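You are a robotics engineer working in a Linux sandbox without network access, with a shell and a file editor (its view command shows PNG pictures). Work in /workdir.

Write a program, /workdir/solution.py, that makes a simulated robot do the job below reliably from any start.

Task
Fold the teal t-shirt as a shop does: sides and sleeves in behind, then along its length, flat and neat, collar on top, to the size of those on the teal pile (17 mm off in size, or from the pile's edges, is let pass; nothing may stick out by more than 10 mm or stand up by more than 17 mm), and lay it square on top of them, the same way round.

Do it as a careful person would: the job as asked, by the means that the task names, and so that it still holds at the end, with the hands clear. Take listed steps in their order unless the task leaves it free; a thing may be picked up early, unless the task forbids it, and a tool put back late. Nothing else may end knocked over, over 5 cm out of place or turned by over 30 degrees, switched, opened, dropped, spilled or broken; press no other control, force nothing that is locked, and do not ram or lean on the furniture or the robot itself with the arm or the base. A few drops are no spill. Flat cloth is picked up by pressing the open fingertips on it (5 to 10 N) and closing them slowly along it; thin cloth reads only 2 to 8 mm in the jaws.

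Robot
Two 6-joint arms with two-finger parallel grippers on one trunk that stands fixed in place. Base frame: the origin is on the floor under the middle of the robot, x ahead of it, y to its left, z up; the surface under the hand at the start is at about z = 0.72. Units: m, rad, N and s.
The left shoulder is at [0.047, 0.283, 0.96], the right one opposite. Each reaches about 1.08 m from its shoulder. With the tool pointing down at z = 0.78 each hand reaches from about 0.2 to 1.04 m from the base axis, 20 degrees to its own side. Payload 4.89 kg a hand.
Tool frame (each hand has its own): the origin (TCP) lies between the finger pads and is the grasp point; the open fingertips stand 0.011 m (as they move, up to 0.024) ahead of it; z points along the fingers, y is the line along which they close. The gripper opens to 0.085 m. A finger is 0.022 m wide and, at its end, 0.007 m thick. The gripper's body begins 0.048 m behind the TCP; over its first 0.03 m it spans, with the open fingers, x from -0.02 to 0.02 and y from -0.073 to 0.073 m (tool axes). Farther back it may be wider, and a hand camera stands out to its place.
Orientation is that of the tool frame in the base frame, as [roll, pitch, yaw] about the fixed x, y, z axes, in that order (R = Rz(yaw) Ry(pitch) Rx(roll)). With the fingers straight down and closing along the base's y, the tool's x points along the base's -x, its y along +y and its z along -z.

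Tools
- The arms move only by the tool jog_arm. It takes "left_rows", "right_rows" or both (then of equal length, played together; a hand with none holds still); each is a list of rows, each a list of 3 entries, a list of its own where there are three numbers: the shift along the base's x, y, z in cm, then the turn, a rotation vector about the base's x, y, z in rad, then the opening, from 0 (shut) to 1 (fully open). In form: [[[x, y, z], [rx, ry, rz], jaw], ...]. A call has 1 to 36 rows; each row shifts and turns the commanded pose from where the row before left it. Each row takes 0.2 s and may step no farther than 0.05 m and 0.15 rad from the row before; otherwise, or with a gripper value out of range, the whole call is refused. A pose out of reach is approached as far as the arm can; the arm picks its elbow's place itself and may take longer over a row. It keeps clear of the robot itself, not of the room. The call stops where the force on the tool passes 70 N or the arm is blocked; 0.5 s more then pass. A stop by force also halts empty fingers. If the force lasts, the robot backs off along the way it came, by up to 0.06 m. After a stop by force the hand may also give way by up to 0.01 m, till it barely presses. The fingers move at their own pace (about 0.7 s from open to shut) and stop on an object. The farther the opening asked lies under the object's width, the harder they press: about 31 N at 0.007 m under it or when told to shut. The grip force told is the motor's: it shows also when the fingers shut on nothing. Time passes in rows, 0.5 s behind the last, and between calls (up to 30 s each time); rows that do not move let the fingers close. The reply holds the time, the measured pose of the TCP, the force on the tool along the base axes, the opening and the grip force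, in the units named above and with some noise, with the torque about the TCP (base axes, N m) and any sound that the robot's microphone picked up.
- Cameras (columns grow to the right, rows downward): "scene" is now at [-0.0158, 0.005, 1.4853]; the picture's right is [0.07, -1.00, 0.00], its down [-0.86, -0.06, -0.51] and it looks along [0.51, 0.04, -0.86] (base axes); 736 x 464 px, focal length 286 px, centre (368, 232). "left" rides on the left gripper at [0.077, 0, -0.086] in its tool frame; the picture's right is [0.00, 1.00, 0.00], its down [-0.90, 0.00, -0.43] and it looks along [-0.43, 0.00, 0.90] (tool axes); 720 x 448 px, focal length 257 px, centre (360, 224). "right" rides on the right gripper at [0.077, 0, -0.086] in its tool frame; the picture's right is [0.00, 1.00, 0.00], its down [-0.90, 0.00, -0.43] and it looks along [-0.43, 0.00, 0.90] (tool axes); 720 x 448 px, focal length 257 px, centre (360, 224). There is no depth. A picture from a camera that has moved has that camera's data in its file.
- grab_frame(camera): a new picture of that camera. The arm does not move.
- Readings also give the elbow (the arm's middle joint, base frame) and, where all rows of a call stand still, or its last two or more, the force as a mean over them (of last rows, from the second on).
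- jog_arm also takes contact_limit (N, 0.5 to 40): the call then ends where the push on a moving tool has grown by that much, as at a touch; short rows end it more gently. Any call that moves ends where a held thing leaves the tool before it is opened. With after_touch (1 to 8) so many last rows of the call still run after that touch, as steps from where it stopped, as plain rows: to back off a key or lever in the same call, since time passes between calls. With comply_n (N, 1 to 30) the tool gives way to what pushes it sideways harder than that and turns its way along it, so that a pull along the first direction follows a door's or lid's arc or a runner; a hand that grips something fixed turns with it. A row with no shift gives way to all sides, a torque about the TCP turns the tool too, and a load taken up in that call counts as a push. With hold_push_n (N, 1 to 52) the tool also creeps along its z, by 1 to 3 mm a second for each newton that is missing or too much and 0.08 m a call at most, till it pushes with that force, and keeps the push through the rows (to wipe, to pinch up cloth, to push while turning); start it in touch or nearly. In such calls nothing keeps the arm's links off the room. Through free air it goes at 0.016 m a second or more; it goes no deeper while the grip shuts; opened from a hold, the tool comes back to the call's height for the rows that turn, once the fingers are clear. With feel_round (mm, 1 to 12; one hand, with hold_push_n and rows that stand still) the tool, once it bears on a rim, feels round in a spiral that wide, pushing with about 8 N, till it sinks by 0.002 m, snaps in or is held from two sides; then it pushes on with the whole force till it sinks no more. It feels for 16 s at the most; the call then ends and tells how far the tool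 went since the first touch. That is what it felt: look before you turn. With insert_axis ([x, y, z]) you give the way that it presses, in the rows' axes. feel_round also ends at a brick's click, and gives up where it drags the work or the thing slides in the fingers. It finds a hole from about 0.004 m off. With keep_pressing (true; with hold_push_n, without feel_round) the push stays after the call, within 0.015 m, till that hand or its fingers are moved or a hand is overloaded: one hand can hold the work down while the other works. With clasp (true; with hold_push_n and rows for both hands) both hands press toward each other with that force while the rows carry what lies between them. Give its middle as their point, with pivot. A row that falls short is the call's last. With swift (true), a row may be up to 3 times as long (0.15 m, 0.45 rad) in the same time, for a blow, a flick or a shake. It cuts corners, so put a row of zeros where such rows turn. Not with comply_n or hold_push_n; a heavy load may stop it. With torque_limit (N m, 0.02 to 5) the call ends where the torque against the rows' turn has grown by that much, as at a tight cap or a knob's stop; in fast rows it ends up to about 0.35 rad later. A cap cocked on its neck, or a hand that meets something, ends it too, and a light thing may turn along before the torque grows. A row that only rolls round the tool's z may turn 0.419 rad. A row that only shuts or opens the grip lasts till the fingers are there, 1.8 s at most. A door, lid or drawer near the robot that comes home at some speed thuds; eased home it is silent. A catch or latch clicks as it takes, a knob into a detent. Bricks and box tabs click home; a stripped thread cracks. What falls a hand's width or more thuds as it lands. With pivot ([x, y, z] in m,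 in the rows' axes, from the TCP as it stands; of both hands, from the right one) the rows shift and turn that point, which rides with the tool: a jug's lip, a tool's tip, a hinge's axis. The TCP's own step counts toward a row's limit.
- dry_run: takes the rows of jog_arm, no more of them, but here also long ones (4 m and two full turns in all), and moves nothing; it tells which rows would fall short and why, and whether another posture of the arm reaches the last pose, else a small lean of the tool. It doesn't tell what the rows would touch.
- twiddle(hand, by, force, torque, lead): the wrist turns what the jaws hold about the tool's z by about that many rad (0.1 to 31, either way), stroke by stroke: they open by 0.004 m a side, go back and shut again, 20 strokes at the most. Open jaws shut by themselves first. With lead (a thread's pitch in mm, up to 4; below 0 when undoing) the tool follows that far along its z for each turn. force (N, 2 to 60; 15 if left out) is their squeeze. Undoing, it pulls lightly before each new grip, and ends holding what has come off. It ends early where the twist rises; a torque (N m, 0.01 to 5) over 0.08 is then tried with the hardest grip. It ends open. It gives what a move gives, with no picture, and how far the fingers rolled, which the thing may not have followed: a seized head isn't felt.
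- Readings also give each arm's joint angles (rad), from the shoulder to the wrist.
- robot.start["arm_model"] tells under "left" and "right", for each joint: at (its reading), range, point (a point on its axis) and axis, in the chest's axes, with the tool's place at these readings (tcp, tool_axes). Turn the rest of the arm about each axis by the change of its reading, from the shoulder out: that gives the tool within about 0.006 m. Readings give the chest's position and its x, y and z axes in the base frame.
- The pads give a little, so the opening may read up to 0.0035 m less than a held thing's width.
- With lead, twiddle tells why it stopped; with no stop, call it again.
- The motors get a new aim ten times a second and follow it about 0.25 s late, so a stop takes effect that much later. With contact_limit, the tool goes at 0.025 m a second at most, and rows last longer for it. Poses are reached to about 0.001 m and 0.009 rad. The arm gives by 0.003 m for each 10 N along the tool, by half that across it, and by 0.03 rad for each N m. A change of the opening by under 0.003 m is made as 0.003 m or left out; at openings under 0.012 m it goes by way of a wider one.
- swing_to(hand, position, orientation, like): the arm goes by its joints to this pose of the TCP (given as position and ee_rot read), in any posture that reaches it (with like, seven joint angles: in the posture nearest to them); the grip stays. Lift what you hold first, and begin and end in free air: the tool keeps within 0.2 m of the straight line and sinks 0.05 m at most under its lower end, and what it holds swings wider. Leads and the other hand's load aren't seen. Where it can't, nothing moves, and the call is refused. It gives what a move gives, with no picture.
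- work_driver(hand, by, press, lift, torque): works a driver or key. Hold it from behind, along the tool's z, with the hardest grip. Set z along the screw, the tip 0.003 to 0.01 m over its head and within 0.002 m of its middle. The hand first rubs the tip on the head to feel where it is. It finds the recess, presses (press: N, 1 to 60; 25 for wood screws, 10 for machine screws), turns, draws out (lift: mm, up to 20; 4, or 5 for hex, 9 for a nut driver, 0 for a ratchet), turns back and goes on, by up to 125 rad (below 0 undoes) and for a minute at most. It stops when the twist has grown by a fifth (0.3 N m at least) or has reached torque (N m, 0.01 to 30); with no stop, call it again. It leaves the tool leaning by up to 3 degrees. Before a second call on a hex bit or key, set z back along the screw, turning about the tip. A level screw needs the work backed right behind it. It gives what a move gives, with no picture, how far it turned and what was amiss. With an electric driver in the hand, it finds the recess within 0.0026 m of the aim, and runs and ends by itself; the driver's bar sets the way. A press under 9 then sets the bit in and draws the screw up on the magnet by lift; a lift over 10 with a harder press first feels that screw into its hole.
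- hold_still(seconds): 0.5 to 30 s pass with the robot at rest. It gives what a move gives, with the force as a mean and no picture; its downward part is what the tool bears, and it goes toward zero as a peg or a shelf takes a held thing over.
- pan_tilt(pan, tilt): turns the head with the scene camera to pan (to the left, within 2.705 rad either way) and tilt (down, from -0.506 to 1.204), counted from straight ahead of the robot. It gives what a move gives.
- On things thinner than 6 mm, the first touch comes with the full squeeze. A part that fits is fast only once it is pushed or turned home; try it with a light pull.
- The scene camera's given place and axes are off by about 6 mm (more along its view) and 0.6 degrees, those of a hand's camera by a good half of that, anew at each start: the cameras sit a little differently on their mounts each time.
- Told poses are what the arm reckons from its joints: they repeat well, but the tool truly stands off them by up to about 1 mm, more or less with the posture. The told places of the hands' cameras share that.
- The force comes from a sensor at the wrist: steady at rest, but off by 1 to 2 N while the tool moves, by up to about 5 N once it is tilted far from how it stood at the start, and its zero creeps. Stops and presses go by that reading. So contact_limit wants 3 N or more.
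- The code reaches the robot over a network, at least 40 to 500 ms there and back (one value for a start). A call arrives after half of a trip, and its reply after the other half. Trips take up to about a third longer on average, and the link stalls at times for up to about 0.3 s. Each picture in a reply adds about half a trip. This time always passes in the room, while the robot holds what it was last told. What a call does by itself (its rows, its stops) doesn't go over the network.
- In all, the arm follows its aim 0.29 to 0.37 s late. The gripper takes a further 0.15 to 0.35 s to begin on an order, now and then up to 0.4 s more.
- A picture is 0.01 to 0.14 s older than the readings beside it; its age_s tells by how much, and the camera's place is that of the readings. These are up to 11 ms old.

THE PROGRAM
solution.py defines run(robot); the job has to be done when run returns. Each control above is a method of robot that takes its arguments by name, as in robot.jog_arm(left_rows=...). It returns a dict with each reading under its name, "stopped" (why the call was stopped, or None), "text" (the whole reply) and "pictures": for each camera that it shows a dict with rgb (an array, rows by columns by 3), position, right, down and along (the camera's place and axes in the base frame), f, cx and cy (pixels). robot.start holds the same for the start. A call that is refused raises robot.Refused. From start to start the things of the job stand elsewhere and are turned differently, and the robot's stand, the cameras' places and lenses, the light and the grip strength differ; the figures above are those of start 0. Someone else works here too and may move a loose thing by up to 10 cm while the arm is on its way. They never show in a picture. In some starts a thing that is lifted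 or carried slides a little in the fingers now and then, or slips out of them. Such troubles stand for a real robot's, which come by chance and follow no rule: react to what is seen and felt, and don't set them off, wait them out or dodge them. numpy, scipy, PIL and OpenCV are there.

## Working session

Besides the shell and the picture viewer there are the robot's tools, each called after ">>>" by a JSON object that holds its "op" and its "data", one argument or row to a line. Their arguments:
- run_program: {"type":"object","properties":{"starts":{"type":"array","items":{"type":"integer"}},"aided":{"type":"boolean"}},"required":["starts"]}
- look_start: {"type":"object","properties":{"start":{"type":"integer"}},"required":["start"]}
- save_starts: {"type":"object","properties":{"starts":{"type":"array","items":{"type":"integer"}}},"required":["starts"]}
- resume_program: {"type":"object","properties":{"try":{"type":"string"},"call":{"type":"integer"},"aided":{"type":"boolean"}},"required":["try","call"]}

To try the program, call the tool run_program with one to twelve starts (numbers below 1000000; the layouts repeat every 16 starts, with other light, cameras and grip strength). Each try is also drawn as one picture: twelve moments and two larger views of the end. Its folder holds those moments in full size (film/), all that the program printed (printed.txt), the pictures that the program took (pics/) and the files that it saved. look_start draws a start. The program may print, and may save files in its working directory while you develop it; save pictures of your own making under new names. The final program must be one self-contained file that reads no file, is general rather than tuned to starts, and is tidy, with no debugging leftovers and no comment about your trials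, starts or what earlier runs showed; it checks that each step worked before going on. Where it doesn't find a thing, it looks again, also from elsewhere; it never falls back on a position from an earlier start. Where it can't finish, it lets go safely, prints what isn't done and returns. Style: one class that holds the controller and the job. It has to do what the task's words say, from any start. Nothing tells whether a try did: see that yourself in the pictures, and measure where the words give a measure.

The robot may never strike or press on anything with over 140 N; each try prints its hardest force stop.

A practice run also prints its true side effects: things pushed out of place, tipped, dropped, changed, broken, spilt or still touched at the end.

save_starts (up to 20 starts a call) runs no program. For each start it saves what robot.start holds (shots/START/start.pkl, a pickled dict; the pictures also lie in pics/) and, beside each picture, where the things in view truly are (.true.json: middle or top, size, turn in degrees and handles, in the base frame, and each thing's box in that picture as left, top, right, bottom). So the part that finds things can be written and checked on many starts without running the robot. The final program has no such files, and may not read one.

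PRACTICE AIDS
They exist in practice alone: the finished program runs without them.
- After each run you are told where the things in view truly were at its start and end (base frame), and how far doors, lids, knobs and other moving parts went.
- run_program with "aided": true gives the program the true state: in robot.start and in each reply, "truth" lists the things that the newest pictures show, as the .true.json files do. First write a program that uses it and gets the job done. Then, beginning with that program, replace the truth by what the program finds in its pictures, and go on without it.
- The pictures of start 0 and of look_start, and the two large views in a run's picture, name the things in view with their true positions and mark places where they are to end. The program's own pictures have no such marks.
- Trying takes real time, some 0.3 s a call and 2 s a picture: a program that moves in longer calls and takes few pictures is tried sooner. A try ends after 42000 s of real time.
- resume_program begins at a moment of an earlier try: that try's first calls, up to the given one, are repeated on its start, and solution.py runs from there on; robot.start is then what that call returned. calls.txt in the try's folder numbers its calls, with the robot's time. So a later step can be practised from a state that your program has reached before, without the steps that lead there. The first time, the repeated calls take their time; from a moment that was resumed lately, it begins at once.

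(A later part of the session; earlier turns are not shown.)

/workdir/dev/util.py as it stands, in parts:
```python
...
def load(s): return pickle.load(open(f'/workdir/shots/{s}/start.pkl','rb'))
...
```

```bash
cd /workdir; for f in trace.py x1.py e5.py mk.py sum.py tv.py mont.py util.py; do echo "#### $f"; cat dev/$f; done
```

```text
#### trace.py
import time, pickle, traceback
np.set_printoptions(precision=4, suppress=True, linewidth=200)
class Traced:
    def __init__(s, robot):
        s.r = robot; s.start = robot.start; s.Refused = robot.Refused; s.n = 0; s.t0 = time.time()
    def __getattr__(s, name):
        def call(**kw):
            o = getattr(s.r, name)(**kw); s.n += 1
            who = [f.name for f in traceback.extract_stack()[:-1] if f.name not in ('move', 'picture')][-2:]
            line = f"#{s.n} {name} {'/'.join(who)} t={o.get('t')} real={time.time()-s.t0:.0f} {o.get('stopped') or ''}"
            if name == 'jog_arm':
                for h in HANDS:
                    if h + '_rows' in kw: line += f" | {h[0]} {o[h+'_position']} F{o[h+'_contact_force']} g{o[h+'_finger_gap']} {o[h+'_grip_force']}"
            print(line)
            if name == 'grab_frame':
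                for t in o.get('truth') or []:
                    if t['name'] == 'teal t-shirt': print('   TRUE', {k: v for k, v in t.items() if k not in ('name', 'box')})
            return o
        return call
def keep(s, tag):
    st = {k: getattr(s, k) for k in ('table', 'mount_error', 'origin', 'yaw', 'cut', 'pile_top')}
    st['pile'] = tuple(s.pile); st['gaps'] = {h: s.poses[h][4] for h in HANDS}; st['call'] = s.robot.n
    pickle.dump(st, open(f'state_{tag}.pkl', 'wb')); print('KEEP', tag, s.robot.n, s.origin, s.yaw)
def run(robot):
    try: experiment(Traced(robot), which(robot))
    except Exception: traceback.print_exc(file=__import__('sys').stdout)
    print(' ' * 3500)
#### x1.py
def watch(s, point, z=0.97):
    return pose(point + (0, 0.24), z, -np.pi / 2, OPEN, (0, 0.95))
def carry1(s, box, end, flip, bite, tilt, lean, press=8, extra=0.014):
    ang = {'collar': 0, 'fold': np.pi, 'side': np.pi / 2}[end]
    out = heading(box.yaw + ang); span = box.width if end == 'side' else box.length
    inset = bite + (0.015 if end == 'collar' else 0)
    point = box.centre + out * (span / 2 - inset)
    yaw = wrap(2 * (box.yaw + ang - np.pi / 2 - 0.8)) / 2 + 0.8
    if not s.pinch({'right': Grip(point, out, yaw)}, bite + extra, 0.004 + tilt * 0.02, press, tilt): raise NotDone('not caught')
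    s.picture('right')
    L = span - inset
    top = s.pile_top + L + 0.04
    up = point - out * L * 0.8
    s.move({'right': pose(point - out * L * 0.35, s.table + 0.6 * L, yaw, 0), 'rows': 5}, {'right': pose(up, s.table + L, yaw, 0), 'rows': 4}, {'right': pose(up, top, yaw, 0), 'rows': 3})
    out2 = heading(s.pile.yaw + (-ang if flip else ang))
    turn = wrap(np.arctan2(out2[1], out2[0]) - np.arctan2(out[1], out[0]) + (np.pi if flip else 0) + 1.5) - 1.5
    yaw2 = yaw + turn
    endp = s.pile.centre + out2 * (span / 2 - inset); foot = endp - out2 * (L + 0.005)
    s.picture('scene')
    s.move({'right': pose(foot, top, yaw2, 0), 'left': watch(s, s.pile.centre + (0, 0.1))}, {})
    s.picture('left')
    legs = [{'right': pose(foot, s.pile_top + L + 0.005, yaw2, 0), 'rows': 2}]
    for f in np.linspace(0, 1, 11)[1:]:
        a = f * np.pi / 2
        x = 0.5 * (np.sin(a) + f); z = 0.5 * (np.cos(a) + 1 - f)
        legs.append({'right': pose(foot + (endp - foot) * x, s.pile_top + 0.012 + (L - 0.007) * z, yaw2, 0, f * lean * out2)})
    s.move(*legs); s.picture('left'); s.picture('right')
    s.let_go({'right': out2}, gap=0.03, slide=0.045); s.picture('left')
    print('M final', s.measure_packet(s.pile.centre, s.pile.yaw, s.pile_top)[0], s.pile)
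def flip2(s, box, bite=0.04, tilt=0.12, lean=0.6, v=0.07):
    U, V = axes(box.yaw); inset = bite + 0.014; L = box.length - inset
    grips = {h: Grip(box.centre + U * (box.length / 2 - inset) + V * v * SIDE[h], U, box.yaw - SIDE[h] * np.pi / 2) for h in HANDS}
    if not s.pinch(grips, bite + 0.014, 0.006, 8, tilt): raise NotDone('not caught')
    s.picture('right')
    def leg(du, z, ln, rows): return dict({h: pose(g.point + du * U, s.table + z, g.yaw, 0, -ln * U) for h, g in grips.items()}, rows=rows)
    s.move(leg(-0.03, 0.7 * L, 0, 5), leg(-0.03, L + 0.03, 0, 4))
    s.picture('scene')
    legs = [leg(-0.04, L, 0, 2)]
    for f in np.linspace(0, 1, 11)[1:]:
        a = f * np.pi / 2
        legs.append(leg(-0.04 - (L + 0.02) * 0.5 * (np.sin(a) + f), 0.012 + (L - 0.012) * 0.5 * (np.cos(a) + 1 - f), f * lean, 1))
    s.move(*legs); s.picture('right')
    s.let_go({h: -U for h in HANDS}, gap=0.03, slide=0.045)
    near = box.centre + U * (box.length / 2 - inset - 0.06 - L - inset + box.length / 2)
    return s.measure_packet(near, box.yaw + np.pi, s.table + 0.01)[0]
#### e5.py
def experiment(robot, k):
    s = ShirtFolder(robot)
    mode = {7: ('collar', 0.04, 0.08), 5: ('collar', 0.055, 0.08), 15: ('collar', 0.068, 0.08), 2: ('fold', 0.04, 0.15), 23: ('fold', 0.055, 0.12), 39: ('side', 0.04, 0.15), 55: ('side', 0.055, 0.12),
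            71: ('two', 0.04, 'collar'), 87: ('two', 0.05, 'collar'), 103: ('two', 0.04, 'fold'), 119: ('two', 0.045, 'side')}[k]
    print('PAR', mode)
    s.survey(); keep(s, 'survey')
    s.make_room()
    s.fold_side('left', 0.06 if k == 2 else 0)
    s.move({h: s.rest_pose(h) for h in HANDS})
    s.fold_side('right'); keep(s, 'strip')
    s.move({h: s.rest_pose(h) for h in HANDS})
    s.fold_length(); box = s.measure_packet(s.at(0.34, 0), s.yaw, s.table + 0.008)[0]; print('M packet', box); keep(s, 'packet')
    if mode[0] == 'two':
        box = flip2(s, box, mode[1]); print('M flipped', box); keep(s, 'flipped')
        carry1(s, box, mode[2], False, 0.042, 0.08 if mode[2] == 'collar' else 0.14, 0.3)
    else:
        carry1(s, box, mode[0], True, mode[1], mode[2], 0.8)
#### mk.py
import sys,pickle,glob
# builds a development solution.py: base + experiment files + a table that tells the practice start
tab={}
for f in glob.glob('/workdir/shots/*/start.pkl'):
    d=pickle.load(open(f,'rb')); tab[int(f.split('/')[-2])]=d['head pan, tilt']
src=''.join(open('/workdir/dev/'+f).read()+'\n' for f in sys.argv[1:])
src+=f"\nTAB={tab}\ndef which(robot):\n    return min(TAB,key=lambda k:np.abs(np.array(TAB[k])-robot.start['head pan, tilt']).sum())\n"
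open('/workdir/solution.py','w').write(src)
#### sum.py
import sys,glob,re
pat=sys.argv[2] if len(sys.argv)>2 else 'NOPE'
for d in sorted(glob.glob(f'/workdir/runs/{sys.argv[1]}*'),key=lambda d:int(re.findall(r'start(\d+)',d)[0])):
    L=open(d+'/printed.txt').read().split('\n'); print('==',d.split('/')[-1], re.findall(r't=[\d.]+ real=\d+','\n'.join(L))[-1:])
    print('  top',' '.join(re.findall(r"'top_z': 0\.(\d+)",'\n'.join(L))[-9:]),' gaps',' '.join('/'.join('%.1f'%(1000*float(g)) for g in re.findall(r' g(0\.\d+)',l)) for l in L if '/pinch' in l and not re.search(r' g0\.0[3-8]',l)))
    for l in L:
        if l.startswith(('PAR','M ','Not done','Done')) or 'Error' in l or 'NotDone:' in l or 'Refused' in l or ('stopped' in l and 'as was asked' not in l) or re.search(pat,l):
            print('  ',re.sub(r'(\.\d{3})\d+',r'\1',re.sub(r'np\.float64|array|Box|[()]','',l))[:230])
#### tv.py
# tv.py runprefix cols res half_x half_y spec...   spec = function name in printed.txt (and :index); top views of those pictures
import sys,glob,re
from util import *
import main
pre,cols,res,hx,hy=sys.argv[1],int(sys.argv[2]),float(sys.argv[3]),float(sys.argv[4]),float(sys.argv[5])
ims=[]
ds=sorted(sum([glob.glob(f'/workdir/runs/{p}' + ('' if 'start' in p else '*')) for p in pre.split(',')],[]),key=lambda d:(d.split('_')[0],int(re.findall(r'start(\d+)',d)[0])))
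for spec in sys.argv[6:]:
  name,idx,z=(spec.split(':')+['0.73'])[:3]
  for d in ds:
    L=[l for l in open(d+'/printed.txt') if ' grab_frame ' in l]; F=[f for f in sorted(glob.glob(d+'/pics/*.png'))][-len(L):]
    m=[f for l,f in zip(L,F) if name in l]
    shape=(int(round(2*hx/res)),int(round(2*hy/res)),3)
    try: p=loadpic(m[int(idx)])
    except Exception: ims.append(np.zeros(shape,np.uint8)); continue
    c=p['position']; im=top(p,float(z),(c[0]-hx-res,c[0]+hx),(c[1]-hy-res,c[1]+hy),res)[:shape[0],:shape[1]].copy()
    g=np.median(im[shape[0]//3:2*shape[0]//3,shape[1]//3:2*shape[1]//3,1]); im=np.clip(im*(150/max(g,60)),0,255).astype(np.uint8)
    cv2.putText(im,d.split('/')[-1].replace('_start',' '),(3,14),0,0.5,(0,0,0),1); ims.append(im)
while len(ims)%cols: ims.append(ims[0]*0)
save('t',np.vstack([np.hstack(ims[i:i+cols]) for i in range(0,len(ims),cols)]))
#### mont.py
import sys,cv2,numpy as np,glob
# mont.py cols scale files...
cols=int(sys.argv[1]); sc=float(sys.argv[2]); fs=sys.argv[3:]
ims=[]
for f in fs:
    im=cv2.imread(f); im=cv2.resize(im,(int(720*sc),int(448*sc)),interpolation=cv2.INTER_AREA)
    cv2.putText(im,f.split('/')[-1],(4,14),0,0.45,(0,0,255),1); ims.append(im)
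while len(ims)%cols: ims.append(ims[0]*0)
cv2.imwrite('/workdir/pics/m.png',np.vstack([np.hstack(ims[i:i+cols]) for i in range(0,len(ims),cols)]))
#### util.py
import numpy as np, cv2, pickle, json
def load(s): return pickle.load(open(f'/workdir/shots/{s}/start.pkl','rb'))
def truth(s): return json.load(open(f'/workdir/shots/{s}/pics/000_scene.true.json'))['things']
def loadpic(path):
    p=json.load(open(path[:-4]+'.json'))
    for k in ('position','right','down','along'): p[k]=np.array(p[k])
    p['rgb']=cv2.imread(path)[:,:,::-1].copy(); return p
def proj(p,P):
    d=np.asarray(P)-p['position']; z=d@p['along']
    return np.stack([p['cx']+p['f']*(d@p['right'])/z,p['cy']+p['f']*(d@p['down'])/z],-1)
def top(p,z=0.72,x=(0.1,0.85),y=(-0.75,0.5),res=0.001):
    X,Y=np.meshgrid(np.arange(x[1],x[0],-res),np.arange(y[1],y[0],-res),indexing='ij')
    uv=proj(p,np.stack([X,Y,np.full_like(X,z)],-1)).astype(np.float32)-0.5
    return cv2.remap(p['rgb'],uv[...,0],uv[...,1],cv2.INTER_CUBIC)
def save(n,im): cv2.imwrite(f'/workdir/pics/{n}.png',im[:,:,::-1] if im.ndim==3 else im)
```

```bash
cd /workdir; python3 dev/sum.py 008; cat runs/008_start7/printed.txt | cut -c1-260 | tail -50; ls runs/008_start7; cat runs/008_start7/calls.txt | tail -12
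```

```text
== 008_start2 ['t=33.0 real=28']
  top 728 728 728 728 728 728 728 728 728  gaps 
   PAR 'fold', 0.04, 0.15
   ValueError: zero-size  to reduction operation maximum which has no identity
== 008_start5 ['t=130.9 real=1022']
  top 729 729 728 728 728 728 728 728 746  gaps 2.9/3.6 3.6/3.1 6.8/6.5
   PAR 'collar', 0.055, 0.08
   M expected [0.245 0.017] 0.010
   M got [0.244 0.016] 0.012
   M strip centre=[0.462 , 0.024], yaw=0.003, length=0.451, width=0.185
   #51 jog_arm fold_length/turn_over t=130.9 real=1022 stopped in row 16 right hand: the force on the tool passed its limit at 70 N the readings are from after the stop; the commanded pose is now the measured one | l [0.655, 0.086, 0
       raise NotDone"a move was stopped: " + strself.reply["stopped"]
   <run_path>.NotDone: a move was stopped: stopped in row 16 right hand: the force on the tool passed its limit at 70 N the readings are from after the stop; the commanded pose is now the measured one
== 008_start7 ['t=106.0 real=966']
  top 728 728 728 728 728 728 728 728 744  gaps 2.4/4.0 4.0/3.6 7.6/7.9
   PAR 'collar', 0.04, 0.08
   M strip centre=[0.462, 0.013], yaw=-0.046, length=0.451, width=0.190
   #38 jog_arm fold_length/turn_over t=106.0 real=966 stopped in row 16 right hand: the arm was blocked hand on something outside; the commanded pose is now the measured one | l [0.669, 0.054, 0.824] F[-2.4, -11.8, 15.6] g0.003 23.5 
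       raise NotDone"a move was stopped: " + strself.reply["stopped"]
   <run_path>.NotDone: a move was stopped: stopped in row 16 right hand: the arm was blocked hand on something outside; the commanded pose is now the measured one
== 008_start15 ['t=101.7 real=510']
  top 728 728 728 728 728 728 728 728 728  gaps 2.1/4.4 0.0/2.1
   PAR 'collar', 0.068, 0.08
   M expected [ 0.269 -0.034] -0.352
   M got [ 0.269  -0.034] -0.353
   <run_path>.NotDone: the side was not caught
== 008_start23 ['t=146.8 real=1126']
  top 728 728 727 727 727 727 727 727 744  gaps 3.7/3.7 4.1/3.3 3.3/4.1
   PAR 'fold', 0.055, 0.12
   M expected [0.248 0.021 ] -0.051
   M got [0.248 0.020] -0.049
   M strip centre=[0.462, 0.017], yaw=-0.002, length=0.451, width=0.189
   #51 jog_arm fold_length/turn_over t=146.8 real=1126 stopped in row 16 right hand: the arm was blocked; the commanded pose is now the measured one | l [0.645, 0.082, 0.782] F[0.1, 0.7, 1.5] g0.003 27.7 | r [0.628, -0.048, 0.787] F[
       raise NotDone"a move was stopped: " + strself.reply["stopped"]
   <run_path>.NotDone: a move was stopped: stopped in row 16 right hand: the arm was blocked; the commanded pose is now the measured one
== 008_start39 ['t=95.6 real=919']
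  top 728 728 728 728 728 728 728 728 745  gaps 5.1/4.0 3.6/4.0 6.8/6.1
   PAR 'side', 0.04, 0.15
   M strip centre=[0.462, 0.019 ], yaw=-0.031, length=0.447, width=0.184
   #36 jog_arm fold_length/turn_over t=95.6 real=919 stopped in row 16 right hand: the arm was blocked hand on something outside; the commanded pose is now the measured one | l [0.65, 0.079, 0.780] F[0.3, -0.2, -3.4] g0.003 28.0 | r 
       raise NotDone"a move was stopped: " + strself.reply["stopped"]
   <run_path>.NotDone: a move was stopped: stopped in row 16 right hand: the arm was blocked hand on something outside; the commanded pose is now the measured one
== 008_start55 ['t=109.7 real=845']
  top 728 728 728 728 728 728 728 728 745  gaps 2.9/3.6 5.2/2.3 4.7/6.0
   PAR 'side', 0.055, 0.12
   M strip centre=[0.459, 0.016], yaw=-0.029, length=0.451, width=0.187
   #38 jog_arm fold_length/turn_over t=109.7 real=845 stopped in row 16 right hand: the arm was blocked hand on something outside; the commanded pose is now the measured one | l [0.647, 0.076, 0.783] F[-1.7, -0.1, 5.0] g0.004 4.1 | r
       raise NotDone"a move was stopped: " + strself.reply["stopped"]
   <run_path>.NotDone: a move was stopped: stopped in row 16 right hand: the arm was blocked hand on something outside; the commanded pose is now the measured one
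== 008_start71 ['t=110.4 real=871']
  top 728 728 728 728 728 728 728 728 745  gaps 2.8/4.8 4.0/5.2 3.6/5.6
   PAR 'two', 0.04, 'collar'
   M strip centre=[0.460, 0.017 ], yaw=-0.025, length=0.451, width=0.189
   #38 jog_arm fold_length/turn_over t=110.4 real=871 stopped in row 16 right hand: the force on the tool passed its limit at 70 N the readings are from after the stop; the commanded pose is now the measured one | l [0.657, 0.075, 0.
       raise NotDone"a move was stopped: " + strself.reply["stopped"]
   <run_path>.NotDone: a move was stopped: stopped in row 16 right hand: the force on the tool passed its limit at 70 N the readings are from after the stop; the commanded pose is now the measured one
== 008_start87 ['t=121.2 real=979']
  top 728 728 728 728 728 728 728 728 746  gaps 3.6/4.0 4.0/3.6 3.6/3.3
   PAR 'two', 0.05, 'collar'
   M expected [0.248 0.021] -0.047
   M got [0.247 0.022 ] -0.049
   M strip centre=[0.465, 0.014], yaw=-0.045, length=0.455, width=0.186
   #51 jog_arm fold_length/turn_over t=121.2 real=979 stopped in row 16 right hand: the arm was blocked; the commanded pose is now the measured one | l [0.652, 0.072, 0.788] F[0.0, -0.8, -1.6] g0.003 21.2 | r [0.629, -0.056, 0.794] F
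       raise NotDone"a move was stopped: " + strself.reply["stopped"]
   <run_path>.NotDone: a move was stopped: stopped in row 16 right hand: the arm was blocked; the commanded pose is now the measured one
== 008_start103 ['t=105.5 real=959']
  top 728 728 728 728 728 728 728 728 746  gaps 3.2/3.5 3.5/2.9 8.3/6.4
   PAR 'two', 0.04, 'fold'
   M strip centre=[0.462, 0.017], yaw=-0.039, length=0.445, width=0.181
   #38 jog_arm fold_length/turn_over t=105.5 real=959 stopped in row 16 right hand: the arm was blocked; the commanded pose is now the measured one | l [0.673, 0.073, 0.778] F[-20.4, 7.6, 28.0] g0.007 6.2 | r [0.641, -0.053, 0.785] F
       raise NotDone"a move was stopped: " + strself.reply["stopped"]
   <run_path>.NotDone: a move was stopped: stopped in row 16 right hand: the arm was blocked; the commanded pose is now the measured one
== 008_start119 ['t=113.2 real=781']
  top 728 728 728 728 728 728 728 728 744  gaps 2.3/4.4 4.4/3.2 4.0/4.4
   PAR 'two', 0.045, 'side'
   M strip centre=[0.462, 0.012], yaw=-0.053, length=0.451, width=0.187
   #38 jog_arm fold_length/turn_over t=113.2 real=781 stopped in row 16 right hand: the force on the tool passed its limit at 70 N the readings are from after the stop; the commanded pose is now the measured one | l [0.661, 0.065, 0.
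       raise NotDone"a move was stopped: " + strself.reply["stopped"]
   <run_path>.NotDone: a move was stopped: stopped in row 16 right hand: the force on the tool passed its limit at 70 N the readings are from after the stop; the commanded pose is now the measured one
   TRUE {'centre': [0.477, 0.01, 0.722], 'corners': [[0.604, 0.256, 0.723], [0.254, 0.187, 0.722], [0.238, -0.146, 0.722], [0.58, -0.248, 0.723]], 'top_z': 0.728, 'own_corners': [[0.238, -0.146, 0.722], [0.254, 0.187, 0.722], [0.604, 0.256, 0.723], [0.58, -0.2
#14 jog_arm measure_pile/look_down t=30.3 real=26  | l [0.4806, 0.3605, 1.0106] F[0.1, 0.2, 0.0] g0.0852 0.1 | r [0.5717, -0.4671, 1.0902] F[0.0, 0.2, -0.5] g0.0852 0.0
#15 grab_frame measure_pile/look_down t=None real=27 
   TRUE {'centre': [0.477, 0.01, 0.722], 'corners': [[0.604, 0.256, 0.723], [0.254, 0.187, 0.722], [0.238, -0.146, 0.722], [0.58, -0.248, 0.723]], 'top_z': 0.728, 'own_corners': [[0.238, -0.146, 0.722], [0.254, 0.187, 0.722], [0.604, 0.256, 0.723], [0.58, -0.2
#16 jog_arm measure_pile/look_down t=32.5 real=28  | l [0.4796, 0.36, 1.0117] F[0.1, -0.5, 0.0] g0.0852 0.1 | r [0.5086, -0.4469, 1.0909] F[-0.5, -0.7, 1.0] g0.0852 0.1
#17 grab_frame measure_pile/look_down t=None real=29 
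   TRUE {'centre': [0.477, 0.01, 0.722], 'corners': [[0.604, 0.256, 0.723], [0.254, 0.187, 0.722], [0.238, -0.146, 0.722], [0.58, -0.248, 0.723]], 'top_z': 0.728, 'own_corners': [[0.238, -0.146, 0.722], [0.254, 0.187, 0.722], [0.604, 0.256, 0.723], [0.58, -0.2
#18 jog_arm survey/feel_height t=35.8 real=30  | r [0.4616, -0.4472, 0.834] F[-0.7, -0.5, 0.2] g0.0304 0.0
#19 jog_arm survey/feel_height t=41.2 real=34 stopped in row 23 (right hand): the force on the tool changed by as much as was asked; the commanded pose now lies on the row's line, as far along as the tool got | r [0.4612, -0.4469, 0.7835] F[-0.5, 0.5, 0.6] g0.
#20 jog_arm survey/feel_height t=42.9 real=36  | r [0.4606, -0.4472, 0.934] F[-1.4, 0.0, 0.5] g0.0304 0.1
#21 jog_arm measure_pile/look_down t=45.2 real=38  | l [0.4799, 0.3598, 1.0117] F[0.3, 0.1, -0.1] g0.0852 0.2 | r [0.5086, -0.4472, 1.0913] F[-1.1, -1.0, 0.2] g0.0852 0.0
#22 grab_frame measure_pile/look_down t=None real=38 
   TRUE {'centre': [0.477, 0.01, 0.722], 'corners': [[0.604, 0.256, 0.723], [0.254, 0.187, 0.722], [0.238, -0.146, 0.722], [0.58, -0.248, 0.723]], 'top_z': 0.728, 'own_corners': [[0.238, -0.146, 0.722], [0.254, 0.187, 0.722], [0.604, 0.256, 0.723], [0.58, -0.2
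#23 jog_arm experiment/survey t=47.9 real=40  | l [0.4798, 0.3596, 1.0103] F[-0.5, -0.2, 0.3] g0.0852 0.0 | r [0.4798, -0.3594, 1.0113] F[0.2, 0.1, 0.1] g0.0852 0.0
KEEP survey 23 [0.2443 0.0201] -0.045247477093902304
#24 jog_arm fold_side/pinch t=53.9 real=56  | l [0.5755, 0.2437, 0.7454] F[-0.4, 0.8, 0.8] g0.0404 0.0 | r [0.2955, 0.1762, 0.7459] F[-0.4, 0.0, 1.0] g0.0396 0.0
#25 jog_arm fold_side/pinch t=56.4 real=115  | l [0.5839, 0.2285, 0.7462] F[-0.7, 1.6, 5.6] g0.0024 23.7 | r [0.2952, 0.1592, 0.7462] F[0.7, 1.2, 5.7] g0.004 23.8
#26 jog_arm fold_side/turn_over t=61.4 real=359  | l [0.565, -0.0319, 0.748] F[0.9, 1.9, -0.2] g0.0019 23.9 | r [0.2899, 0.0445, 0.7462] F[-0.9, 0.4, -0.1] g0.0036 23.8
#27 jog_arm fold_side/let_go t=64.1 real=417  | l [0.5444, -0.0613, 0.8876] F[1.2, 1.5, -0.8] g0.0221 0.0 | r [0.2876, 0.009, 0.8865] F[-1.4, 0.1, 0.4] g0.0216 0.0
#28 jog_arm run/experiment t=69.0 real=420  | l [0.4799, 0.3595, 1.0107] F[-0.2, -0.3, 0.2] g0.0852 0.1 | r [0.4795, -0.3615, 1.0098] F[-0.1, 0.3, -0.6] g0.0852 0.0
#29 jog_arm fold_side/pinch t=75.2 real=432  | l [0.2822, -0.1345, 0.746] F[-0.2, -0.5, 1.3] g0.0391 0.0 | r [0.5536, -0.2292, 0.7446] F[-0.5, -0.6, 1.9] g0.0404 0.0
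#30 jog_arm fold_side/pinch t=77.7 real=495  | l [0.2829, -0.118, 0.7463] F[-1.1, -2.5, 9.3] g0.004 23.7 | r [0.5637, -0.2144, 0.746] F[-1.3, -2.2, 6.3] g0.0036 23.4
#31 jog_arm fold_side/turn_over t=82.7 real=691  | l [0.2887, -0.0037, 0.7479] F[-2.6, -1.1, 2.5] g0.0036 23.6 | r [0.5673, 0.0474, 0.7477] F[0.2, 0.1, 0.9] g0.0032 23.8
#32 jog_arm fold_side/let_go t=85.5 real=748  | l [0.2891, 0.0314, 0.8877] F[-2.7, -1.2, 1.4] g0.0223 0.2 | r [0.5507, 0.0785, 0.8878] F[-0.4, 1.3, -0.8] g0.0223 0.1
KEEP strip 32 [0.2443 0.0201] -0.045247477093902304
#33 jog_arm run/experiment t=90.7 real=752  | l [0.481, 0.3618, 1.0112] F[0.0, 0.0, 0.2] g0.0852 0.1 | r [0.4802, -0.3598, 1.0112] F[0.4, -0.3, 0.0] g0.0852 0.1
#34 jog_arm measure_strip/look_down t=94.0 real=754  | l [0.4808, 0.3616, 1.011] F[0.0, -0.1, 0.1] g0.0852 0.1 | r [0.4715, 0.0573, 1.0704] F[-0.1, -0.7, 0.0] g0.0852 0.0
#35 grab_frame measure_strip/look_down t=None real=755 
   TRUE {'centre': [0.473, 0.014, 0.726], 'corners': [[0.67, 0.098, 0.728], [0.247, 0.113, 0.73], [0.239, -0.064, 0.73], [0.657, -0.091, 0.729]], 'top_z': 0.744, 'own_corners': [[0.248, -0.003, 0.738], [0.248, 0.049, 0.738], [0.579, -0.033, 0.734], [0.591, 0.0
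M strip Box(centre=array([0.4625, 0.0138]), yaw=np.float64(-0.04664582138606077), length=np.float64(0.45114273402575267), width=np.float64(0.1901811143094589))
#36 jog_arm fold_length/pinch t=98.5 real=768  | l [0.2548, 0.0887, 0.7458] F[0.1, 0.1, 0.4] g0.0444 0.1 | r [0.2489, -0.0414, 0.7466] F[-0.8, -0.1, 1.2] g0.0439 0.0
#37 jog_arm fold_length/pinch t=101.3 real=838  | l [0.2744, 0.0877, 0.7476] F[-2.7, -0.6, 5.7] g0.0076 5.9 | r [0.2682, -0.0421, 0.7474] F[-2.4, 0.5, 6.5] g0.0079 5.4
#38 jog_arm fold_length/turn_over t=106.0 real=966 stopped in row 16 (right hand): the arm was blocked (hand on something outside); the commanded pose is now the measured one | l [0.6692, 0.0541, 0.8245] F[-2.4, -11.8, 15.6] g0.0032 23.5 | r [0.6278, -0.056, 0
Traceback (most recent call last):
  File "solution.py", line 464, in run
    try: experiment(Traced(robot), which(robot))
         ~~~~~~~~~~^^^^^^^^^^^^^^^^^^^^^^^^^^^^^
  File "solution.py", line 525, in experiment
    s.fold_length(); box = s.measure_packet(s.at(0.34, 0), s.yaw, s.table + 0.008)[0]; print('M packet', box); keep(s, 'packet')
    ~~~~~~~~~~~~~^^
  File "solution.py", line 421, in fold_length
    self.let_go(self.turn_over(grips, dict.fromkeys(HANDS, crease), -ahead, self.CROSS_LEAN, self.CROSS_LAY), gap=0.026)
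                ~~~~~~~~~~~~~~^^^^^^^^^^^^^^^^^^^^^^^^^^^^^^^^^^^^^^^^^^^^^^^^^^^^^^^^^^^^^^^^^^^^^^^^^^^^^^
  File "solution.py", line 345, in turn_over
    self.move(*legs)
    ~~~~~~~~~^^^^^^^
  File "solution.py", line 129, in move
    raise NotDone("a move was stopped: " + str(self.reply["stopped"]))
<run_path>.NotDone: a move was stopped: stopped in row 16 (right hand): the arm was blocked (hand on something outside); the commanded pose is now the measured one
                                                                                                                                                                                                                                                                    
calls.txt
film
film.png
pics
printed.txt
solution.py
state_strip.pkl
state_survey.pkl
27 64.1 s jog_arm
28 69.0 s jog_arm
29 75.2 s jog_arm
30 77.7 s jog_arm
31 82.7 s jog_arm
32 85.5 s jog_arm
33 90.7 s jog_arm
34 94.0 s jog_arm
35 94.2 s grab_frame
36 98.5 s jog_arm
37 101.3 s jog_arm
38 106.0 s jog_arm
```

View /workdir/start0/pics/000_scene.png

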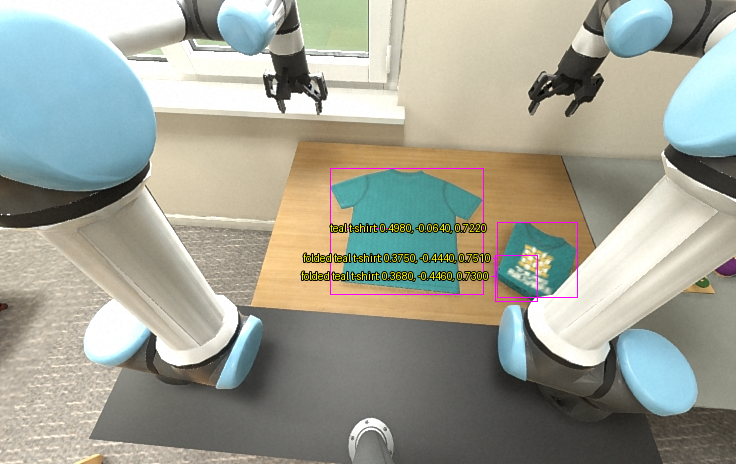

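```bash
cd /workdir; ls runs/008_start2/pics | grep png; python3 dev/mont.py 2 0.9 $(ls runs/008_start2/pics/*.png | tail -1) $(ls runs/008_start7/film/*.png | tail -1); for s in 0 1 2 3 4 5 6 7 8 9 10 11 12 13 14 15; do python3 - <<E
import json
t=json.load(open('shots/$s/pics/000_scene.true.json'))['things']
print($s,[(x['name'][:6],x.get('centre') or x.get('middle'),x.get('yaw_deg',x.get('turn'))) for x in t if 'shirt' in x['name']])
E
done; python3 -c "
import json;print(json.load(open('/workdir/shots/2/pics/000_scene.true.json')))"
```

```text
000_left.png
000_right.png
000_scene.png
008_left.png
009_right.png
012_left.png
013_right.png
015_left.png
016_right.png
019_right.png
021_right.png
023_right.png
0 [('teal t', [0.498, -0.064, 0.722], None), ('folded', [0.375, -0.444, 0.751], None), ('folded', [0.368, -0.446, 0.73], None)]
1 [('teal t', [0.454, 0.044, 0.722], None), ('folded', [0.43, -0.378, 0.751], None), ('folded', [0.423, -0.38, 0.73], None)]
2 [('teal t', [0.482, 0.011, 0.722], None), ('folded', [0.337, -0.272, 0.751], None), ('folded', [0.336, -0.28, 0.73], None)]
3 [('teal t', [0.504, 0.003, 0.722], None), ('folded', [0.527, -0.438, 0.751], None), ('folded', [0.521, -0.44, 0.73], None)]
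4 [('teal t', [0.452, 0.02, 0.722], None), ('folded', [0.375, -0.397, 0.751], None), ('folded', [0.375, -0.404, 0.73], None)]
5 [('teal t', [0.422, 0.018, 0.722], None), ('folded', [0.5, -0.449, 0.751], None), ('folded', [0.502, -0.455, 0.73], None)]
6 [('teal t', [0.472, 0.02, 0.722], None), ('folded', [0.394, -0.455, 0.751], None), ('folded', [0.396, -0.461, 0.73], None)]
7 [('teal t', [0.477, 0.01, 0.722], None), ('folded', [0.462, -0.446, 0.751], None), ('folded', [0.46, -0.46, 0.73], None)]
8 [('teal t', [0.483, 0.018, 0.722], None), ('folded', [0.419, -0.368, 0.751], None), ('folded', [0.417, -0.381, 0.73], None)]
9 [('teal t', [0.434, -0.13, 0.722], None), ('folded', [0.36, -0.528, 0.751], None), ('folded', [0.363, -0.539, 0.73], None)]
10 [('teal t', [0.502, -0.118, 0.722], None), ('folded', [0.427, -0.501, 0.751], None), ('folded', [0.425, -0.516, 0.73], None)]
11 [('teal t', [0.514, 0.096, 0.722], None), ('folded', [0.469, -0.328, 0.751], None), ('folded', [0.467, -0.338, 0.73], None)]
12 [('teal t', [0.484, -0.049, 0.722], None), ('folded', [0.459, -0.457, 0.751], None), ('folded', [0.452, -0.459, 0.73], None)]
13 [('teal t', [0.436, 0.13, 0.722], None), ('folded', [0.404, -0.307, 0.751], None), ('folded', [0.399, -0.311, 0.73], None)]
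14 [('teal t', [0.506, 0.048, 0.722], None), ('folded', [0.502, -0.411, 0.751], None), ('folded', [0.504, -0.417, 0.73], None)]
15 [('teal t', [0.446, -0.1, 0.722], None), ('folded', [0.466, -0.547, 0.751], None), ('folded', [0.46, -0.549, 0.73], None)]
{'time_s': 0.0, 'things': [{'name': 'teal t-shirt', 'centre': [0.482, 0.011, 0.722], 'corners': [[0.63, -0.224, 0.723], [0.562, 0.276, 0.723], [0.23, 0.144, 0.722], [0.275, -0.186, 0.722]], 'top_z': 0.728, 'own_corners': [[0.275, -0.186, 0.722], [0.23, 0.144, 0.722], [0.562, 0.276, 0.723], [0.63, -0.224, 0.723]], 'lies_open': 1.0, 'neck': [0.683, 0.038, 0.722], 'box': [242, 151, 436, 316]}, {'name': 'folded teal t-shirt', 'centre': [0.337, -0.272, 0.751], 'size': [0.189, 0.229, 0.021], 'yaw': -88.0, 'tilt': 0, 'foot_top_z': [0.741, 0.762], 'box': [424, 212, 519, 300]}, {'name': 'folded teal t-shirt', 'centre': [0.336, -0.28, 0.73], 'size': [0.189, 0.229, 0.021], 'yaw': -91.0, 'tilt': 0, 'foot_top_z': [0.718, 0.742], 'box': [436, 268, 517, 305]}]}
```

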